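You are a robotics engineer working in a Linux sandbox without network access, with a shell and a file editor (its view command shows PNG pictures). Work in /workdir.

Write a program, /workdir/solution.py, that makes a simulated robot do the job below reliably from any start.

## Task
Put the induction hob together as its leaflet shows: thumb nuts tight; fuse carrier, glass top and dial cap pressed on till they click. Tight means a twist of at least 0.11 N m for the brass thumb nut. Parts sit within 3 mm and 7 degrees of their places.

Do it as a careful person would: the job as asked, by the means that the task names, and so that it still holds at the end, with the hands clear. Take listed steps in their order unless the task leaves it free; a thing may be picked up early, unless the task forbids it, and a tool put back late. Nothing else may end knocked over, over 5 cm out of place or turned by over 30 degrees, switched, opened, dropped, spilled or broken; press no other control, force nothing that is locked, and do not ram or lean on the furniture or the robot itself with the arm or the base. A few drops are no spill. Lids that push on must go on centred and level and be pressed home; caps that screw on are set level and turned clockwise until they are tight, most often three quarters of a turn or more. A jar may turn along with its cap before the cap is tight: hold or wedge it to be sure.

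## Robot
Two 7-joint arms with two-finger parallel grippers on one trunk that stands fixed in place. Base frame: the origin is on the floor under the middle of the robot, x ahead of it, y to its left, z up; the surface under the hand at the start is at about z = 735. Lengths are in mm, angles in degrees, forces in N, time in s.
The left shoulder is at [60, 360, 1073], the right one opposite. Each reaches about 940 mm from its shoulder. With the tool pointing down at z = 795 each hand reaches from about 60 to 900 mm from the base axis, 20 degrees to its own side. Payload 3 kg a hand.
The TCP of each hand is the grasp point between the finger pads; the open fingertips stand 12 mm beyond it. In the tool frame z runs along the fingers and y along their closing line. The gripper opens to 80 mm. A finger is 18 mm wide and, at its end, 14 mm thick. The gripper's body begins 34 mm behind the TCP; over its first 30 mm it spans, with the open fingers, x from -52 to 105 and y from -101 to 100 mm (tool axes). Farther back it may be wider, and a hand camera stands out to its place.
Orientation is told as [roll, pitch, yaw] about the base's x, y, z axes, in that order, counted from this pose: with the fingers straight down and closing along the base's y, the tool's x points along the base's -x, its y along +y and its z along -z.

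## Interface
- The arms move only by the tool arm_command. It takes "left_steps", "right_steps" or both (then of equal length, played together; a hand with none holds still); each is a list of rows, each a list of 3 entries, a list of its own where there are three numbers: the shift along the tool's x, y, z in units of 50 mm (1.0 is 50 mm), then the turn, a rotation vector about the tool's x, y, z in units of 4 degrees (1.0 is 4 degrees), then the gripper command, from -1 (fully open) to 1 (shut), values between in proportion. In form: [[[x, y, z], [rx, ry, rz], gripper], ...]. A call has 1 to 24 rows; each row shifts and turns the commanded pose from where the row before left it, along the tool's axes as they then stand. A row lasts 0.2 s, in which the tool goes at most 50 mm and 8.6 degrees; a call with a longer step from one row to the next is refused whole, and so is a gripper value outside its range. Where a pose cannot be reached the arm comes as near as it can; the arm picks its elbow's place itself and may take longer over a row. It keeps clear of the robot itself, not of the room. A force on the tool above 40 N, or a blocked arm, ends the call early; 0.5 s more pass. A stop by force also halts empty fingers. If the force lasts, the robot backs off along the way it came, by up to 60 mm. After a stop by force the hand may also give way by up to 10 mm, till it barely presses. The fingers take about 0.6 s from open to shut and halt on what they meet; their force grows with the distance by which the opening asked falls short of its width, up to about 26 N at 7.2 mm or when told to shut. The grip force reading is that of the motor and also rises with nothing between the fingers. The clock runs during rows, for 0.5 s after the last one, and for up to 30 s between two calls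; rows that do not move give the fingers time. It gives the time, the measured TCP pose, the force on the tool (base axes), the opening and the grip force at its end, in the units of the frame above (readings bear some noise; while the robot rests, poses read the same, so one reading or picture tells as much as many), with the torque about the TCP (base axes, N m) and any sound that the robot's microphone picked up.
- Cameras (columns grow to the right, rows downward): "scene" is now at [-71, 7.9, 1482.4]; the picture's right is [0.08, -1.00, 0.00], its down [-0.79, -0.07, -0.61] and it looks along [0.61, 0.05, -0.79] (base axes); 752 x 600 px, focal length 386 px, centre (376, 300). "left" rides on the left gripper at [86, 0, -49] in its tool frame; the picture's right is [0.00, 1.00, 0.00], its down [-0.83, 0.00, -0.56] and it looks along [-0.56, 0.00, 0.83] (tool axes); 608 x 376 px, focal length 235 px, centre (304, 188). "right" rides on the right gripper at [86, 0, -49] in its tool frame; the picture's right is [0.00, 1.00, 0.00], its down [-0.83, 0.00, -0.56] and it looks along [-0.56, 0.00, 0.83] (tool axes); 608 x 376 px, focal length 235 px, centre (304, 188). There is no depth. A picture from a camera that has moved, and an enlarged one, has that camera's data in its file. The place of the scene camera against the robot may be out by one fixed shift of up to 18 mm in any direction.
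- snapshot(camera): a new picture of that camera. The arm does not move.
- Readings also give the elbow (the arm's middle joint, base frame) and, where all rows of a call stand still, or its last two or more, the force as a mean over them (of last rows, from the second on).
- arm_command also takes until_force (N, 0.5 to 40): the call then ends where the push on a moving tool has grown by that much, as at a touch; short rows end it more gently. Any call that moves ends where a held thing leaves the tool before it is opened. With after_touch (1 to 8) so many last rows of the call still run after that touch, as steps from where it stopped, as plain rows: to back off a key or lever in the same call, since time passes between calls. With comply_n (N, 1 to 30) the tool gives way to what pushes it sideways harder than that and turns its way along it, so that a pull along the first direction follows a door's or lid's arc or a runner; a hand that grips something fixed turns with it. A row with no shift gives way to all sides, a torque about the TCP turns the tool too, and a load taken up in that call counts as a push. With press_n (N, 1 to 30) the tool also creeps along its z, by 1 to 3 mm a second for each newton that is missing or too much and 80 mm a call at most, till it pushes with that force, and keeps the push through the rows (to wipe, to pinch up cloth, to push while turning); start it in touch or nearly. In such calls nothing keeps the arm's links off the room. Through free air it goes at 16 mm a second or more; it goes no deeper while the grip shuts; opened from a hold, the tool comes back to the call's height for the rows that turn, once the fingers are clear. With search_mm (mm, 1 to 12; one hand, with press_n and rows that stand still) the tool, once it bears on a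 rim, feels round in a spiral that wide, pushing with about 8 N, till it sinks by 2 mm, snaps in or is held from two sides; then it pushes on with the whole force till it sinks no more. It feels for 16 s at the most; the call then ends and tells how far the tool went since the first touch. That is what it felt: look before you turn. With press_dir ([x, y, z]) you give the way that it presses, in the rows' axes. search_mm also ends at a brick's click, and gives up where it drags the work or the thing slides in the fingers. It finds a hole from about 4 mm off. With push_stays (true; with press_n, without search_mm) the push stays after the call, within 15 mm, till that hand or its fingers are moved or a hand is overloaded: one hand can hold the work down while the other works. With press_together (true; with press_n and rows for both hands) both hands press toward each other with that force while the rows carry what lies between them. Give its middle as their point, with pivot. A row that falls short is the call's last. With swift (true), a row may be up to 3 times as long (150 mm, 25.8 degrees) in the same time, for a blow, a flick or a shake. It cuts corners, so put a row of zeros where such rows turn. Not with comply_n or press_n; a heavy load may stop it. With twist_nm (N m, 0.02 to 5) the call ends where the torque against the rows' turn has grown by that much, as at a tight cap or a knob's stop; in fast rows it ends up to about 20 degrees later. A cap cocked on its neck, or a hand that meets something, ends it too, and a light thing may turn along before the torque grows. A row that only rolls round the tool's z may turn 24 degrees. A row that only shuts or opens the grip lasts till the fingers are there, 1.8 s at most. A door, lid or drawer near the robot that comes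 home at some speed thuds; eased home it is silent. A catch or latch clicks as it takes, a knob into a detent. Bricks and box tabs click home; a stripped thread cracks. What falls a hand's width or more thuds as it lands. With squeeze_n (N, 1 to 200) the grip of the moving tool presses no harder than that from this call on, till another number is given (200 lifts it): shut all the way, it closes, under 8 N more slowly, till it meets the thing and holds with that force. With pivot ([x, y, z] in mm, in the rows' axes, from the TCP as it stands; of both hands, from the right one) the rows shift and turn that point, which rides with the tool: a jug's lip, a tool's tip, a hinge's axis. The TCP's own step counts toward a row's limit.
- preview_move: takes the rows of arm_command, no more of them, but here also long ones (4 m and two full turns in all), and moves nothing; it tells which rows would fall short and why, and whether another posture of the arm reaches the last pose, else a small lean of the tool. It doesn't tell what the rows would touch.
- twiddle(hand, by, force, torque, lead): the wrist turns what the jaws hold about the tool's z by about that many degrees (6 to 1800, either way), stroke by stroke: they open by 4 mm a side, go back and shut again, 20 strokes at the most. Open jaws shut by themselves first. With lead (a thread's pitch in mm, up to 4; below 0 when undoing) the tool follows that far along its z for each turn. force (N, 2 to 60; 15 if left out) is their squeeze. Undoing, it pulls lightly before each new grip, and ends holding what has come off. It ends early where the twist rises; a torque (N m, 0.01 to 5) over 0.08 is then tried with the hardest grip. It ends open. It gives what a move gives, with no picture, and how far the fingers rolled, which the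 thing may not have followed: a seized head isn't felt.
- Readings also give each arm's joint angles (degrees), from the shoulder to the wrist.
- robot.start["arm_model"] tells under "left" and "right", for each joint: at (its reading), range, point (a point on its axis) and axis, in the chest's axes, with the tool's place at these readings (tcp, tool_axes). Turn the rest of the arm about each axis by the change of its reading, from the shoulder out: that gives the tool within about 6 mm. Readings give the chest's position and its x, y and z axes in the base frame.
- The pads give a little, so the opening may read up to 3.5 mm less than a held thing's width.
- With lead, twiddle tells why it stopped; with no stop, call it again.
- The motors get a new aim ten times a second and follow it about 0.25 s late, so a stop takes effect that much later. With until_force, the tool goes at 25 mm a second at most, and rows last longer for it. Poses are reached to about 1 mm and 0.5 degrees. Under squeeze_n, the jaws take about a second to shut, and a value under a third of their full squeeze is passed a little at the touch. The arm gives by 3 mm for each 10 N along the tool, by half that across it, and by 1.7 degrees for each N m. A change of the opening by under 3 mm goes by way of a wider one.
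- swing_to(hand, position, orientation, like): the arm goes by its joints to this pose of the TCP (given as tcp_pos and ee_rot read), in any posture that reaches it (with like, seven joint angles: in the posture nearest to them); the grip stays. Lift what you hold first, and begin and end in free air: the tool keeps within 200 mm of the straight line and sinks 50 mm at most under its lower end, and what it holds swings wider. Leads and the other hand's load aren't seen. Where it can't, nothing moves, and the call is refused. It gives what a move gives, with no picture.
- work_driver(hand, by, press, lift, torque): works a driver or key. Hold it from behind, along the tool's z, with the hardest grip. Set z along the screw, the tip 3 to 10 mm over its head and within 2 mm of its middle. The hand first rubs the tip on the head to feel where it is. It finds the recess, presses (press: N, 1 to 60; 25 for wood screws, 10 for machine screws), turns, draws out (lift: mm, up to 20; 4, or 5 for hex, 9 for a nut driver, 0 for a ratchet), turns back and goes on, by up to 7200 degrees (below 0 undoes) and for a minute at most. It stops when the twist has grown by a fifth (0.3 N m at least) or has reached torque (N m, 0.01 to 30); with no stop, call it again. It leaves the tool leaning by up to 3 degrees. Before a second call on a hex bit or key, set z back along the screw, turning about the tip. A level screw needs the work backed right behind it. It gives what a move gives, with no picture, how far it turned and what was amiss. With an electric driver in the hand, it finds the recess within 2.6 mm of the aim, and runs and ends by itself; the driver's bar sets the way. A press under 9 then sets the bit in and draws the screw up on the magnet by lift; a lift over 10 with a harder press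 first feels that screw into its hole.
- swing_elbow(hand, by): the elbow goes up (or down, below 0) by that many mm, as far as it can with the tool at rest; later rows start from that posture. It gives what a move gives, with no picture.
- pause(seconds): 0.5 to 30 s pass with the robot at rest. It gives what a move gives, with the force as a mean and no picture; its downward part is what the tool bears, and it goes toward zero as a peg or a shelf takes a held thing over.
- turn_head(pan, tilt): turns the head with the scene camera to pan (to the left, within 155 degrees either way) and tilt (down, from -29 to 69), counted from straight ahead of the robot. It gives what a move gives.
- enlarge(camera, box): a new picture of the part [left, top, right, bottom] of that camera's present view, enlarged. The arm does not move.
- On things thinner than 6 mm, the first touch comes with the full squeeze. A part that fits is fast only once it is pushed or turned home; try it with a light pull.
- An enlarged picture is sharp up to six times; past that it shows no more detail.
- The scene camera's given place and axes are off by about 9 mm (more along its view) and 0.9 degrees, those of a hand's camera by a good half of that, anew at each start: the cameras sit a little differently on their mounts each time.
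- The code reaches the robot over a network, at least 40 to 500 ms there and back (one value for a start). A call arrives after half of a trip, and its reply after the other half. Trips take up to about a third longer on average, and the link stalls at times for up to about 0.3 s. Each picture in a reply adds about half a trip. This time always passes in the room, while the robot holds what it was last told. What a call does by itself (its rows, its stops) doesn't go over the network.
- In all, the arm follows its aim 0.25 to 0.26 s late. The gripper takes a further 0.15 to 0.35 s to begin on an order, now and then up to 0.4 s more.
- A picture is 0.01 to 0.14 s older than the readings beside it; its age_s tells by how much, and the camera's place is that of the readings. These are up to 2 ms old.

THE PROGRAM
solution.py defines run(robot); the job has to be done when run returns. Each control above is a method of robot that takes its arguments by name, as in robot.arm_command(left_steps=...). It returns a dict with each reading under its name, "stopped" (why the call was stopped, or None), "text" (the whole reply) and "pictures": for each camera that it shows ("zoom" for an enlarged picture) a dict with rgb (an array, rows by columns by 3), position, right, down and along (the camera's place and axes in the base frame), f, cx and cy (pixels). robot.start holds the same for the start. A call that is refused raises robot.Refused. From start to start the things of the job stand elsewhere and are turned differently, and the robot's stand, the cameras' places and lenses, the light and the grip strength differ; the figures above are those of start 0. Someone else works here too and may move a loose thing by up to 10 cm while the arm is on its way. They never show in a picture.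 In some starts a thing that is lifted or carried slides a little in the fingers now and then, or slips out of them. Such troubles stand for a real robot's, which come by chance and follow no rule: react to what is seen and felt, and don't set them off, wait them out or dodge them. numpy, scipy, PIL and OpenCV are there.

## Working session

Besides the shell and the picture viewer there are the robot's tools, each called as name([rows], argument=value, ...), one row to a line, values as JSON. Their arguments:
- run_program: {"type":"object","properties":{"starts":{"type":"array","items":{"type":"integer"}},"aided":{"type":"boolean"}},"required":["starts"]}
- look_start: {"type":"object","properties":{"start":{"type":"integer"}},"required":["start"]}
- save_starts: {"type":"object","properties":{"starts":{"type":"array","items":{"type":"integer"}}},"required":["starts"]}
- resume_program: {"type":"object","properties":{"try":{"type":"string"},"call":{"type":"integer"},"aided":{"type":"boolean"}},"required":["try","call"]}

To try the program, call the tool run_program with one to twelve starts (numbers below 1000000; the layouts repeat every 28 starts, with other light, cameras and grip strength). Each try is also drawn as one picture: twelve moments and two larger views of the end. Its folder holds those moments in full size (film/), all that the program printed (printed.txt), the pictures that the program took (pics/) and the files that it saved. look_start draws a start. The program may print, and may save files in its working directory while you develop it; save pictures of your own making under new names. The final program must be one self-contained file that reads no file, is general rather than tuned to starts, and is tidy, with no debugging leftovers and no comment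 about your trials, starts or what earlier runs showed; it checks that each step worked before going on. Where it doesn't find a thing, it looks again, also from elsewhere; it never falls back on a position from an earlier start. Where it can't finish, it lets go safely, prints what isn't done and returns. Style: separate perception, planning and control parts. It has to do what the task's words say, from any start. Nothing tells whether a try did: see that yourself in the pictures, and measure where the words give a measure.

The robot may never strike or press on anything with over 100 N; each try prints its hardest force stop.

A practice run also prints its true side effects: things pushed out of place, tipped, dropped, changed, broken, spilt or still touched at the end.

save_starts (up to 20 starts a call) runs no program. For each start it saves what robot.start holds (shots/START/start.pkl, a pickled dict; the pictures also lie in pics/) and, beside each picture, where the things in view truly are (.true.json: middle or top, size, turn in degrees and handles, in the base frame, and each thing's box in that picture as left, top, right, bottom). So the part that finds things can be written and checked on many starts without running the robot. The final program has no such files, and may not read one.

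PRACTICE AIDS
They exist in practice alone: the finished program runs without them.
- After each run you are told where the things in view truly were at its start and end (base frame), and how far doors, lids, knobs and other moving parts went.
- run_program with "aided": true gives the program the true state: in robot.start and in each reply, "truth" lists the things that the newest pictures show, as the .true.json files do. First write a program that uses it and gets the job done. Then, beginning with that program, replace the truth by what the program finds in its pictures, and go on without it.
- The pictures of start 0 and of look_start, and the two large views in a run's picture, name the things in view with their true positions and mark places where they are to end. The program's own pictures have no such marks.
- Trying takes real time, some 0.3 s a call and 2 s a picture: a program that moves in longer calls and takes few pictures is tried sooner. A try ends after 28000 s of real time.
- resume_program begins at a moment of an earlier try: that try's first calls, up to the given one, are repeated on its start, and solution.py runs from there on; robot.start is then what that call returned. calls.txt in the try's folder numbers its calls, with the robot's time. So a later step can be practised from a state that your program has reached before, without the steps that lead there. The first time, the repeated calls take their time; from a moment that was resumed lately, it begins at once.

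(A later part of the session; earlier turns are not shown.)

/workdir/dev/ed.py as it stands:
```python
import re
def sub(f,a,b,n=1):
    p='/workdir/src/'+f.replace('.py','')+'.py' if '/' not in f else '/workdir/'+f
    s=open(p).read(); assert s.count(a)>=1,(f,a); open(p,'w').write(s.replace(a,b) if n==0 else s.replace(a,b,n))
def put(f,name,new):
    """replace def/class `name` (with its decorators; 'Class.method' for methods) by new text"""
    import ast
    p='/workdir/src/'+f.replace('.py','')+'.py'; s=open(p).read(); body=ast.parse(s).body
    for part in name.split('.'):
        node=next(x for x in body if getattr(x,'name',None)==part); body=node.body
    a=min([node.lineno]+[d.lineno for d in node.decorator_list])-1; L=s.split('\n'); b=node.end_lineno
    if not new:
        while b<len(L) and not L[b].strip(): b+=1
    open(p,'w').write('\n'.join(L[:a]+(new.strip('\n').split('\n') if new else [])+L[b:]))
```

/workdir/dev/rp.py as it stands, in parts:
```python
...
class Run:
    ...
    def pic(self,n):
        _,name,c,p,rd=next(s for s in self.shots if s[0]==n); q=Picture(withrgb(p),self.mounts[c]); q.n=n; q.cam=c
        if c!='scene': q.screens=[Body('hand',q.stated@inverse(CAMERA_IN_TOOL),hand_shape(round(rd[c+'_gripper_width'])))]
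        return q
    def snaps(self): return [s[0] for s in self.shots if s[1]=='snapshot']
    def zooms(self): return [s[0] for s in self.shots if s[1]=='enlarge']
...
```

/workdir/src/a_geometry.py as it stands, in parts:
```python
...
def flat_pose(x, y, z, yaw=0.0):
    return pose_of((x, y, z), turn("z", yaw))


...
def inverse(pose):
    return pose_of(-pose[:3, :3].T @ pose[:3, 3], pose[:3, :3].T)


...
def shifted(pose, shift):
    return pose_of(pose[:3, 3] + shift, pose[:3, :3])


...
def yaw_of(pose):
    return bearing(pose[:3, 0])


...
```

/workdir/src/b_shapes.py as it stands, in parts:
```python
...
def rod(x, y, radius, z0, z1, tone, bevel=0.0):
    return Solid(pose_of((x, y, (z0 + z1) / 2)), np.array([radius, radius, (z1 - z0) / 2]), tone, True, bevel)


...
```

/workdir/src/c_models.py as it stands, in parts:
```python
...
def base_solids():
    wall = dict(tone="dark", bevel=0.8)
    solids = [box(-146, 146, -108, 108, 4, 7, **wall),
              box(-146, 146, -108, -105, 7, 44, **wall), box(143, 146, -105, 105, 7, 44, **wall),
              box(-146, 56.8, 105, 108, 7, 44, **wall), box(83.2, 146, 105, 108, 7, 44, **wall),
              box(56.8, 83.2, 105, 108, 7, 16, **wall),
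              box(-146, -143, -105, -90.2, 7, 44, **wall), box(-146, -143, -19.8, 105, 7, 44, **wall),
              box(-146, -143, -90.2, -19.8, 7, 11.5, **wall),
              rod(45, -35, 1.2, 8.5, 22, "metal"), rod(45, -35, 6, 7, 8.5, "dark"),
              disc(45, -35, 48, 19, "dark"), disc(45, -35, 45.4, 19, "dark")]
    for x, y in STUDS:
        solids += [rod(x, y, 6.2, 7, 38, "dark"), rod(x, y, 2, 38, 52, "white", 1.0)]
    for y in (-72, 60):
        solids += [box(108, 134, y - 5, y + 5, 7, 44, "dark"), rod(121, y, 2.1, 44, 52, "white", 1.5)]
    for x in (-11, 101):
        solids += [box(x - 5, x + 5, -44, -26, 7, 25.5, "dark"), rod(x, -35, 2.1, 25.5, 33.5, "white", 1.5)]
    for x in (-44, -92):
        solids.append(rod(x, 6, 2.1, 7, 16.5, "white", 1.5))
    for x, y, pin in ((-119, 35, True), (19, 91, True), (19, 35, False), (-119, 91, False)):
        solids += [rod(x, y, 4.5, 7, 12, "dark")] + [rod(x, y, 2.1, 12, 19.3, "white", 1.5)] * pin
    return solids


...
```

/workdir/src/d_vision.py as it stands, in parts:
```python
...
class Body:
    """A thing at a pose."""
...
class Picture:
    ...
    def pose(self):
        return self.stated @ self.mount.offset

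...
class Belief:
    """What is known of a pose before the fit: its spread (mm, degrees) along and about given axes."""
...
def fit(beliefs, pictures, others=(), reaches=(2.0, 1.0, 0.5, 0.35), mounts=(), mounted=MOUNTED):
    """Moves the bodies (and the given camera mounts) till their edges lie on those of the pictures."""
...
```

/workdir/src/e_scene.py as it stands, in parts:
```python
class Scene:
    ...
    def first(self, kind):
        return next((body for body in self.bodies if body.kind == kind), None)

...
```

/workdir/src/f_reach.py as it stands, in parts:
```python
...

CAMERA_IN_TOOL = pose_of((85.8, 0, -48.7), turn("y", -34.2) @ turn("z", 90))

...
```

```bash
cd /workdir; python3 - <<'E'
exec(open('/workdir/dev/ed.py').read())
sub('c_models','''              rod(45, -35, 1.2, 8.5, 22, "metal")''','''              rod(0, 0, 60, 0, 4, "dark"), rod(45, -35, 1.2, 8.5, 22, "metal")''')
sub('f_reach','(85.8, 0, -48.7)','(86, 0, -49)')
E
cat > dev/calx.py <<'E'
exec(open('/workdir/dev/rp.py').read())
for s in sys.argv[1:]:
    R=Run(f'023_start{s}'); sc=R.scene; N=R.state['n']
    # survey snapshots: those up to the first zoom after the two finger zooms
    z=R.zooms(); ns=[n for n in R.snaps() if z[1]<n<z[2]-1]; old={c:R.mounts[c].offset.copy() for c in('left','right')}
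    g0,b0=sc.first('glass').pose,sc.first('base').pose; out={}
    for mode in 'ab':
        pics=[R.pic(n) for n in ns]; bias={}
        for c in old:
            R.mounts[c].offset=old[c].copy()
            bias[c]=np.median([np.array(sh[4][c+'_tcp_pos'])-R.pic(sh[0]).screens[0].pose[:3,3] for sh in R.shots if sh[0] in ns and sh[2]==c],0)
        if mode=='b':
            for p in pics: p.stated=shifted(p.stated,bias[p.cam])
        glass,base=Body('glass',flat_pose(*g0[:2,3],763,yaw_of(g0))),Body('base',flat_pose(*b0[:2,3],735,yaw_of(b0)))
        r=fit(dict.fromkeys((glass, base), Belief((5, 5, 0.005, 0.01, 0.01, 2))), pics, [], (4,2, 1, 0.8), [R.mounts[c] for c in old])
        for k,c in enumerate(old):
            p=R.pic(z[k]); f=p.screens[0]; p.screens=[]; t=f.pose
            fit({f:Belief((3,3,3,.01,.01,.01))},[p],[],(3,1.5,.7,.4))
            out.setdefault(c,[]).append(f"{mode} fing {(inverse(t)@f.pose)[:3,3]} dm {R.mounts[c].offset[:3,3]-old[c][:3,3]}")
        if mode=='a':
            fit(dict.fromkeys((glass, base), Belief((5, 5, 3, 0.01, 0.01, 2))), pics, [], (1, 0.8,.8), [R.mounts[c] for c in old]); free=(glass.pose[2,3]-763,base.pose[2,3]-735)
    for c in old: print(s,c[0],'bz %.1f'%bias[c][2],*out[c],'free',np.round(free,1),flush=True)
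E
python3 dev/calx.py 0 1 2 > tmp/a.txt & python3 dev/calx.py 4 5 10 > tmp/b.txt; wait; cat tmp/a.txt tmp/b.txt
```

```text
0 l bz -0.5 a fing [0.25 0.14 1.49] dm [-0.22  0.12 -0.12] b fing [0.31 0.19 1.04] dm [-0.16  0.33 -0.55] free [1. 0.]
0 r bz -1.1 a fing [-0.28 -0.16  1.85] dm [ 0.5  -0.79 -0.22] b fing [0.22 0.09 0.98] dm [ 0.66 -0.75 -1.25] free [1. 0.]
1 l bz -0.1 a fing [ 0.09 -0.3   1.54] dm [-0.56 -0.36 -0.01] b fing [ 0.11 -0.27  1.44] dm [-0.54 -0.33 -0.11] free [ 0.8 -1.3]
1 r bz -1.0 a fing [-0.05  0.18  1.88] dm [ 0.48 -0.65 -0.21] b fing [0.64 0.36 1.11] dm [ 0.65 -0.82 -1.17] free [ 0.8 -1.3]
2 l bz -0.4 a fing [0.32 0.25 1.93] dm [-1.28 -0.22 -0.27] b fing [0.32 0.22 1.54] dm [-1.41  0.01 -0.63] free [1.6 0.5]
2 r bz -1.1 a fing [-1.44  0.15  2.78] dm [ 0.22 -0.31 -0.39] b fing [-0.89  0.1   1.81] dm [ 0.13 -0.23 -1.51] free [1.6 0.5]
4 l bz -0.4 a fing [0.46 0.37 1.35] dm [-0.23 -0.27 -0.3 ] b fing [0.26 0.19 1.04] dm [-0.49  0.14 -0.55] free [1.8 0.6]
4 r bz -1.0 a fing [-0.25  0.07  1.78] dm [ 0.76 -0.64 -0.27] b fing [ 0.14 -0.03  0.81] dm [ 0.63 -0.38 -1.29] free [1.8 0.6]
5 l bz -0.4 a fing [ 0.11 -0.07  1.28] dm [-0.51 -0.16 -0.16] b fing [ 0.17 -0.04  0.99] dm [-0.49 -0.02 -0.52] free [ 0.7 -0.5]
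5 r bz -0.8 a fing [ 0.29 -0.02  1.69] dm [ 0.44 -0.59 -0.43] b fing [0.64 0.04 1.05] dm [ 0.49 -0.53 -1.14] free [ 0.7 -0.5]
10 l bz -0.5 a fing [0.5  0.37 1.12] dm [-0.6  -0.06 -0.5 ] b fing [0.64 0.39 0.62] dm [-0.57  0.13 -0.96] free [1.2 0. ]
10 r bz -0.7 a fing [0.71 0.19 2.03] dm [ 1.21 -0.91 -0.31] b fing [0.73 0.41 1.15] dm [ 1.39 -0.41 -0.97] free [1.2 0. ]
```

```bash
cd /workdir && ls && wc -l src/*.py && cat build.sh lg.sh
```

```text
__pycache__
build.sh
dev
lg.sh
pics
res.sh
runs
shots
solution.py
src
start0
tmp
   118 src/a_geometry.py
   176 src/b_shapes.py
   183 src/c_models.py
   145 src/c_parts.py
   238 src/d_vision.py
   330 src/e_find.py
    96 src/e_scene.py
   109 src/f_reach.py
   141 src/g_relief.py
   342 src/h_plan.py
   195 src/k_hand.py
   192 src/l_look.py
   259 src/m_handle.py
   127 src/n_pair.py
   216 src/z_job.py
  2867 total
#!/bin/sh
# usage: build.sh [extra files appended after the modules]
cd /workdir; cat src/*.py "$@" > solution.py; python3 -m py_compile solution.py && wc -l solution.py
#!/bin/sh
# usage: lg.sh RUN [from-call [to-call]] : only the lines of a log that tell of something unusual
grep -E "missing \[|END|upright|TROUBLE|GIVE|lower -> False|lower -> True.*xy \[ *-?[2-9]|FIT-FAIL|find_again|^[^(]*press |Error|cpu|File|thud|crack${X:+|$X}" /workdir/runs/$1/log.txt | awk -v a=${2:-0} -v b=${3:-99999} '{n=substr($1,2)+0; if(n>=a&&n<=b||$1!~/^\[/)print}' | sed -E 's/ vs truth / T/; s/ tilt 0$//; s/ [0-9]+s\]/]/; s/(<module>|run):[0-9]+ //g; s/([a-z]):[0-9]+/\1/g' | cut -c1-${W:-125}
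```

```bash
cd /workdir && cat src/z_job.py
```

```text
# ======================================================================================
# The job, in the leaflet's order
# ======================================================================================

class Job:
    """The base is filled while it stands on the glass, where both hands reach it; then it goes back on the table."""
    SHIFT = 62.0  # how far the glass can be moved along its rest
    TRIES = 6

    def __init__(self, crew):
        self.crew, self.scene = crew, crew.scene
        self.finder = Finder(crew)
        self.handler, self.pair = Handler(crew, self.finder), Pair(crew, self.finder)
        self.base, self.glass, self.rest = map(self.scene.first, ("base", "glass", "rest"))
        self.parts = {}  # the part of each seat that has been begun
        self.fastened, self.checked = set(), set()  # the seats that have clicked or come tight; those found right
        self.shifts, self.cleared = [0.0, self.SHIFT, -self.SHIFT], False

    def undone(self):
        return [seat for seat in LEAFLET if seat not in self.checked or self.parts[seat] not in self.scene.parents]

    def next_step(self):
        """The step that is due, with its arguments; None when all is done."""
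        seat = next(iter(self.undone()), None)
        on_table = self.base.pose[2, 3] < self.scene.table.z + 10 and not self.handler.holder(self.base)
        on_glass = not on_table and not self.handler.holder(self.base)
        if seat is None:
            return None
        if not self.cleared:
            return self.clear_round_glass,
        if seat is LEAFLET[0] and not on_glass:
            return self.raise_base,
        if seat.kind == "glass":
            return (self.close, seat) if on_table else (self.lower_base,)
        return self.mount, seat

    def run(self):
        """Does step after step; after trouble it sets things right and does the step that is then due."""
        troubles, lost = collections.Counter(), []
        while step := self.next_step():
            try:
                if lost:
                    self.empty_hands()
                    self.finder.find_again(lost[-1].body, lost[-1].near)
                    lost.pop()
                else:
                    step[0](*step[1:])
            except Trouble as trouble:
                troubles[step] += 1
                if troubles[step] == self.TRIES:
                    raise
                lost += [trouble] * isinstance(trouble, Lost)
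                self.back_off()

    def back_off(self):
        if self.pair.grips:
            self.pair.release()
        for hand in self.crew.hands:
            if hand.tool[2, 3] < self.scene.table.z + 180:
                hand.rise(50, 10)

    def empty_hands(self):
        for hand in self.crew.hands:
            if hand.load:
                self.handler.put_aside(hand.load)

    def stack(self, shift):
        """The glass, that far along its rest, and the base on top of it."""
        home = raised(self.rest.pose, SHAPES["rest"].high[2])
        return [Body("glass", home @ pose_of((shift, 0, 0))), Body("base", raised(home, SHAPES["glass"].high[2]))]

    def working_shift(self):
        """Where the glass is to lie while it bears the base, so that the base can afterwards be set down beside it."""
        glass, base = self.stack(0.0)
        relief = Relief(self.scene.table, [glass, *self.scene.without(self.glass, self.base, *self.scene.loose())])
        return self.SHIFT if plan_stand(self.crew.reaches, base.pose, glass.pose, relief) is None else 0.0

    def working_relief(self, body, *others):
        """The relief as it will be with the base on the glass, without that body."""
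        return Relief(self.scene.table, [*self.scene.without(body, self.glass, self.base), *self.stack(self.working_shift), *others])

    def crowded(self):
        """The parts that the hands could not take once the base is on the glass."""
        near = [body for body in self.scene.loose() if distance(body.pose, self.rest.pose) < 330]
        return [body for body in near if not can_take(holds_of(self.crew.reaches, body.kind, 28), body.pose, self.working_relief(body))]

    def clear_away(self, body):
        """Moves a part to a place where the glass and the base will not be in the way."""
        swept = [self.stack(shift)[0] for shift in (self.SHIFT, -self.SHIFT)]
        later = self.working_relief(body, Body("base", self.base.pose), *swept)
        self.handler.put_aside(body, later=later)

    def shift_glass(self, shift):
        crew, scene = self.crew, self.scene
        if abs(apply(inverse(self.rest.pose), self.glass.pose[:3, 3])[0] - shift) < 12:
            return
        goal = glass_on_rest(self.rest.pose, shift, Relief(scene.table, [self.base]))
        for body in scene.loose():
            if overlap(body, Body("glass", raised(goal, -1))) > 0:
                self.clear_away(body)
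        self.pair.lay(self.glass, goal)

    def clear_round_glass(self):
        """Gets the parts out from under the glass and from close beside it; the glass is shifted to uncover them."""
        crew, scene = self.crew, self.scene
        self.empty_hands()
        while self.shifts and (scene.missing() or self.crowded()):
            shift = self.shifts[0]
            self.shift_glass(shift)
            for across in (-80, 0, 80) if shift else ():
                if scene.missing():
                    spot = apply(self.rest.pose, (-np.sign(shift) * 135, across, 8))
                    scene.bodies += self.finder.inspect(spot, scene.missing(), scene.bodies, 210, 65)
            for body in self.crowded():
                if can_take(holds_of(crew.reaches, body.kind), body.pose, crew.relief(body)):
                    self.clear_away(body)
            self.shifts.pop(0)
        self.shift_glass(self.working_shift)
        self.cleared = True

    def raise_base(self):
        goals = [self.glass.pose @ pose_of((-self.working_shift, 0, SHAPES["glass"].high[2]))]
        self.handler.set_down(*self.handler.fetch(self.base, goals))

    def part_for(self, seat):
        if seat not in self.parts:
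            free = [body for body in self.scene.loose(seat.kind) if body not in self.parts.values()]
            if not free:
                self.finder.search(self.finder.overview())
                raise Trouble(f"the {seat.kind} has not been found")
            self.parts[seat] = free[0]
        return self.parts[seat]

    def mount(self, seat):
        """Puts one part on, fastens it and checks it."""
        handler, body, hand = self.handler, self.part_for(seat), None
        if not handler.holder(body):
            self.empty_hands()
        self.checked.discard(seat)
        self.crew.link.sounds.clear()
        if body not in self.scene.parents:
            self.fastened.discard(seat)
            hand = handler.seat(body, seat)
            if seat.fastening != "thread":
                handler.let_go(hand, 45)
        if seat.fastening and seat not in self.fastened:
            hand = handler.tighten(body, seat, hand) if seat.fastening == "thread" else self.click(body, seat, hand)
            self.fastened.add(seat)
        off, turned = handler.error(body, seat, hand)
        if not seat.fastening and (off > 1.4 or turned > 3):
            off, turned = handler.error(body, seat, handler.press(body, 7, hand))
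        if off > 2.4 or turned > 5.5:
            if seat.fastening:
                self.fastened.discard(seat)
            else:
                del self.scene.parents[body]
            raise Trouble(f"the {seat.kind} does not sit right")
        self.checked.add(seat)

    def click(self, body, seat, hand):
        """Presses a part that has not clicked yet; if it then neither clicks nor sits right, it is to be put on anew."""
        if not self.crew.link.clicked():
            hand = self.handler.press(body, 29, hand)
        if not self.crew.link.clicked() and self.handler.error(body, seat, hand)[0] > 1:
            del self.scene.parents[body]
            raise Trouble(f"the {seat.kind} does not click")
        return hand

    def lower_base(self):
        """Takes the filled base to the table; the cap is moved if it lies in the way."""
        crew, caps = self.crew, self.scene.loose("cap")
        self.empty_hands()
        plans = (plan_stand(crew.reaches, self.base.pose, self.glass.pose, crew.relief(self.base, *gone)) for gone in ([], caps))
        goal = next((plan for plan in plans if plan is not None), None)
        if goal is None:
            raise Trouble("there is no place on the table for the base")
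        for cap in caps:
            later = Relief(self.scene.table, [*self.scene.without(cap), Body("glass", raised(goal, 38))])
            if later.room(cap.cloud + 3 * UP) < 6:
                self.handler.put_aside(cap, later=later)
        self.pair.lay(self.base, goal)

    def close(self, seat):
        """Puts the glass on; from then on the dial's shaft is looked for on the glass."""
        scene, link = self.scene, self.crew.link
        self.pair.put_on(self.glass, seat)
        if not link.clicked() and distance(self.glass.pose, self.base.pose @ seat.pose) < 7:
            self.handler.press(self.glass, 29)
        if not link.clicked():
            raise Trouble("the glass does not click")
        self.glass.pose = flat_pose(*self.glass.pose[:2, 3], (self.base.pose @ seat.pose)[2, 3], yaw_of(self.glass.pose))
        shaft = Body("shaft", self.glass.pose @ SHAFT_ON_GLASS)
        scene.bodies.append(shaft)
        scene.parents.update({self.glass: self.base, shaft: self.glass})
        self.parts[seat] = self.glass
        self.checked.add(seat)


def run(robot):
    crew, job = Crew(robot), None
    try:
        Survey(crew).run()
        job = Job(crew)
        job.run()
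    except Trouble as trouble:
        print(f"Gave up: {trouble}. Not done:", ", ".join(seat.kind for seat in (job.undone() if job else LEAFLET)))
        if job:
            with contextlib.suppress(Trouble):
                job.back_off()
                job.empty_hands()
    for hand in crew.hands:
        with contextlib.suppress(Trouble):
            crew.park(hand)
```

```bash
cd /workdir && cat src/m_handle.py
```

```text
# ======================================================================================
# Control: taking, carrying and seating a part
# ======================================================================================

class Handler:
    """Moves things with one hand. Each method begins from whatever state an earlier try has left."""

    def __init__(self, crew, finder):
        self.crew, self.scene, self.finder = crew, crew.scene, finder

    def holder(self, body):
        return next((hand for hand in self.crew.hands if hand.load is body), None)

    def fetch(self, body, goals, lean=90):
        """Gets a thing into a hand that can set it down at one of the goals, if need be by way of a free place."""
        crew, holds = self.crew, holds_of(self.crew.reaches, body.kind, lean)
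        for _ in range(8):
            hand = self.holder(body)
            carry = hand and hand.grip.lean < lean + 8 and plan_carry([(hand.reach, hand.grip)], None, goals, crew.relief())
            if carry:
                return hand, carry.goal
            if not hand and tipped(body.pose):
                self.set_upright(body)
            elif hand or not self.take(body, lambda: plan_carry(holds, body.pose, goals, crew.relief(body))):
                self.put_aside(body, onward(holds, goals, crew.relief(body)))
        raise Trouble(f"no grip on the {body.kind} leads to its place")

    def put_aside(self, body, next_holds=None, later=None):
        """Sets a thing down at a free place from where one of the next holds can take it; later is the relief to go by."""
        crew, hand = self.crew, self.holder(body)
        holds = [(hand.reach, hand.grip)] if hand else holds_of(crew.reaches, body.kind)
        next_holds = holds_of(crew.reaches, body.kind, 19)[:40] if next_holds is None else next_holds

        def plan(then=next_holds, attitude=np.eye(3)):
            relief = crew.relief(body)
            return plan_staging(body.kind, holds, None if hand else body.pose, relief, later or relief, then, attitude)

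        if hand:
            carry = plan() or plan(holds) or plan(holds, attitude_of(unit(nearest_up(body.kind, body.pose))))
        else:
            carry = self.take(body, plan)
        if carry is None:
            raise Trouble(f"there is no free place for the {body.kind}")
        self.set_down(self.holder(body), carry.goal)

    def set_upright(self, body):
        """Turns a part that has fallen over nearer to upright."""
        if SYMMETRY.get(body.kind) == 0 and body.pose[2, 2] < -0.95:
            reach = min(self.crew.reaches, key=lambda arm: arm.span(body.centre))
            body.pose = body.pose @ flat_pose(0, 0, 0, yaw_of(body.pose) - bearing(body.centre - reach.shoulder))
        carry = self.take(body, lambda: plan_righting(self.crew.reaches, body, self.crew.relief(body)))
        if carry is None:
            raise Trouble(f"the {body.kind} has fallen over and can't be set upright")
        self.set_down(self.holder(body), carry.goal)

    def take(self, body, plan):
        """Looks at a thing from just above, grips it and lifts it a little.

        Plan gives the carry for its present pose. That carry is the result; None if there is none.
        """
        crew = self.crew
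        for _ in range(4):
            carry = plan()
            if carry is None:
                return None
            hand, planned = crew.use(carry.reach), body.pose
            hand.asked = taking(carry.reach, carry.grip, planned, crew.relief(body))[1]
            hand.travel(raised(planned @ carry.grip.entry, 70), crew.relief())
            self.finder.confirm(body, hand.pictures(body.cloud))
            taken = taking(carry.reach, carry.grip, body.pose, crew.relief(body))
            if taken and distance(planned, body.pose) < 15 and angle_between(planned, body.pose) < 12:
                self.grasp(hand, body, carry.grip, taken[1])
                return carry
        raise Trouble(f"the {body.kind} can't be gripped")

    def grasp(self, hand, body, grip, opening):
        goal = body.pose @ grip.entry
        clear = max(8.0, body.cloud[:, 2].max() - apply(goal, (0, 0, 12))[2] + 3)
        hand.asked = opening
        hand.move(raised(goal, clear + 6))
        hand.move(raised(goal, clear))
        if hand.feel(goal, 3, 6) and distance(hand.tool, goal) > 2.5:
            hand.reach.barred.append(goal)
            raise Trouble(f"the fingers met something beside the {body.kind}")
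        hand.jaws(0)
        if not hand.spans(grip.handle.width):
            hand.jaws(opening)
            raise Lost(body)
        hand.load, hand.grip, hand.hold = body, grip, inverse(grip.tool)
        self.scene.parents.pop(body, None)
        hand.move(raised(hand.tool, 14), step=4)
        self.see_load(hand)

    def see_load(self, hand, pictures=None):
        """Finds how the load sits in the fingers, where it may have slid; whether it could be made out."""
        body, scene = hand.load, self.scene
        pictures = pictures or hand.pictures(apply(hand.tool @ hand.hold, body.shape.hull), 3)
        tool = pictures[0].screens[0].pose
        scene.move(body, tool @ hand.hold)
        firm, slid = (Belief(spread, tool[:3, :3]) for spread in ((0.6, 0.5, 0.6, 0.4, 1.0, 1.0), (3, 0.5, 3, 2, 6, 2)))
        best = scene.trial(body, body.pose, pictures, firm, (2, 1, 0.5, 0.3))
        for count, slide in enumerate(slides()):
            if best[0] > (0.68 if count else 0.88):
                break
            other = scene.trial(body, tool @ slide @ hand.hold, pictures, slid, (4, 2, 1, 0.5, 0.3))
            best = other if other[0] > best[0] + 0.04 else best
        if best[0] < 0.42:
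            return False
        scene.move(body, best[1])
        hand.hold = inverse(tool) @ body.pose
        if distance(inverse(hand.hold), hand.grip.tool) > 3 or angle_between(inverse(hand.hold), hand.grip.tool) > 6:
            hand.grip = Grip(inverse(hand.hold), hand.grip.handle)
        return True

    def bring(self, hand, pose):
        body = hand.load
        hand.travel(pose @ inverse(hand.hold), self.crew.relief(), apply(hand.hold, body.shape.cloud[::5]), body.kind == "base")

    def let_go(self, hand, height=60):
        body, grip = hand.load, hand.grip
        self.scene.move(body, hand.tool @ hand.hold)
        hand.load = None
        hand.jaws(grip.opening(2.5, False))
        hand.rise(22, 6)
        hand.rise(height - 22)

    def set_down(self, hand, goal):
        """Carries the load to a flat place."""
        body = hand.load
        self.bring(hand, raised(goal, 24))
        begin = 4 if self.see_load(hand) else 14
        tool = goal @ inverse(hand.hold)
        hand.descend(raised(tool, begin), 1.0)
        hand.feel(raised(tool, -6), 1, 5 if body.kind == "base" else 3)
        self.let_go(hand)
        self.scene.settle(body, apply(goal, body.shape.hull)[:, 2].min())
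        self.finder.confirm(body, hand.pictures(body.cloud))

    def seat(self, body, seat):
        """Carries a part over its seat, lines it up by sight and lowers it; gives the hand, which still holds it."""
        scene, parent = self.scene, self.scene.first(seat.parent)
        hand, goal = self.fetch(body, seat.poses(parent.pose), seat.lean)
        self.bring(hand, raised(goal, seat.entry + 22))
        for height in (22, 7):
            hand.descend(raised(goal, seat.entry + height) @ inverse(hand.hold), 2.0)
            goal = self.line_up(hand, seat, goal)
        for miss in misses():
            tool = shifted(goal, miss) @ inverse(hand.hold)
            hand.descend(raised(tool, seat.entry + 1.5))
            if self.lower(hand, seat, tool):
                scene.parents[body] = parent
                return hand
            hand.rise(tool[2, 3] + seat.entry + 7 - hand.tool[2, 3], 4)
            goal = self.line_up(hand, seat, goal)
        hand.rise(25, 10)
        self.put_aside(body)
        raise Trouble(f"the {body.kind} does not go into its seat")

    def line_up(self, hand, seat, goal):
        """Sees the load and its seat in the same pictures, and gives the pose that it is to have."""
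        body, grip = hand.load, hand.grip
        pictures = hand.pictures(np.vstack([apply(pose, body.shape.hull) for pose in (hand.tool @ hand.hold, goal)]), 12)
        self.see_load(hand, pictures)
        self.see_parent(seat, pictures)
        goal = seat.nearest(self.scene.first(seat.parent).pose, body.pose)
        if hand.grip is not grip and not setting(hand.reach, hand.grip, [goal], self.crew.relief()):
            raise Trouble(f"the {body.kind} has slid in the fingers")
        return goal

    def see_parent(self, seat, pictures):
        scene, parent = self.scene, self.scene.first(seat.parent)
        self.finder.follow(scene.first("glass" if parent.kind == "shaft" else "base"), pictures)
        if parent.kind == "shaft":
            scene.refit(parent, pictures, Belief((1.5, 1.5, 0.5, 0.01, 0.01, 0.01)), (1.5, 0.7, 0.4))
        elif parent.kind != "base" and not scene.refit(parent, pictures, Belief((1, 1, 0.5, 0.3, 0.3, 0.7)), (1.5, 0.7, 0.4)):
            raise Lost(parent)

    def lower(self, hand, seat, tool):
        """Lowers the load into its seat, and feels for the way in if it meets the rim; whether it has gone in."""
        def height():
            return hand.tool[2, 3] - tool[2, 3]

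        for low, step, force in ((seat.entry - 3.5, 0.8, 4), (2.5, 2, 6), (-3, 1, 5)):
            if height() > low and hand.feel(raised(hand.tool, low - height()), step, force):
                break
        if height() > seat.entry - 2.5:
            hand.push(8, search_mm=3)
        entered = height() < seat.entry - 2
        if entered and seat.fastening == "click" and not self.crew.link.clicked():
            hand.push(22)
        elif entered and not seat.fastening and height() > hand.grip.handle.short + 1.5:
            hand.push(8)
        return entered or self.crew.link.clicked()

    def tighten(self, body, seat, hand=None):
        """Screws a nut that sits on its stud down till it is tight; gives the hand that did it."""
        crew, parent = self.crew, self.scene.first(seat.parent)
        if hand is None:
            carry = plan_carry(holds_of(crew.reaches, body.kind, 0), None, seat.poses(parent.pose), crew.relief(body))
            if carry is None:
                raise Trouble(f"the {body.kind} can't be reached on its stud")
            hand = crew.use(carry.reach)
            hand.asked = carry.grip.opening(4)
            hand.travel(raised(carry.goal @ carry.grip.tool, 30), crew.relief())
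            self.see_parent(seat, hand.pictures(body.cloud, 12))
        grip, hand.load = grips_of(body.kind)[0], None
        home = seat.nearest(parent.pose, hand.tool @ inverse(grip.tool)) @ grip.tool
        over = raised(home, hand.tool[2, 3] - home[2, 3])
        if distance(hand.tool, over) > 1.2 or angle_between(hand.tool, over) > 2 or distance(over, home) > 8:
            hand.jaws(grip.opening(4))
            hand.move(over, step=4)
            hand.descend(raised(home, 4))
        hand.asked, tight = grip.opening(4), 0
        for _ in range(8):
            reply = crew.link.call("twiddle", hand=hand.side, by=120 if tight else 900, force=15, torque=1.6 * TIGHT, lead=THREAD_PITCH)
            tight = tight + 1 if "torque asked" in (reply["stopped"] or "") else 0
            if tight == 2 or (reply["stopped"] and not tight):
                break
            if hand.tool[2, 3] < home[2, 3] + 0.5:
                hand.rise(home[2, 3] + 1.5 - hand.tool[2, 3], 2)
        hand.rise(22, 6)
        hand.rise(23)
        self.scene.move(body, seat.nearest(parent.pose, body.pose))
        if tight < 2:
            raise Trouble(f"the {body.kind} does not come tight")
        return hand

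    def error(self, body, seat, hand=None):
        """How far a part is from its seat, in mm and degrees, as that hand sees it or else as it looks from elsewhere."""
        scene, parent = self.scene, self.scene.first(seat.parent)
        released = inverse(parent.pose) @ body.pose
        scene.move(body, seat.nearest(parent.pose, body.pose))
        views = (self.crew.view(body.centre, 130 + body.shape.radius, facing=facing) for facing in (0, 90, -90))
        for viewer in filter(None, itertools.chain([hand], views)):
            pictures = viewer.pictures(body.cloud, 12)
            self.see_parent(seat, pictures)
            starts = [parent.pose @ released, raised(body.pose, seat.entry)]
            if scene.refit(body, pictures, Belief((0.7, 0.7, 4, 3, 3, 3)), least=0.5, starts=starts):
                right = seat.nearest(parent.pose, body.pose)
                return distance(right, body.pose), angle_between(right, body.pose)
        raise Lost(body)

    def press(self, body, force, hand=None):
        """Presses on the middle of a thing's handle with shut fingers; gives the hand that did it."""
        crew = self.crew
        found = plan_press(crew.reaches, body, crew.relief(), hand and hand.tool)
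        if found is None:
            raise Trouble(f"the {body.kind} can't be pressed")
        hand, tool = crew.use(found[0]), found[1]
        hand.asked = 0.0
        hand.travel(raised(tool, 30), crew.relief())
        hand.move(raised(tool, 6))
        if hand.feel(raised(tool, -8), 1, 4):
            hand.push(force)
        hand.rise(45)
        hand.jaws(60)
        return hand
```

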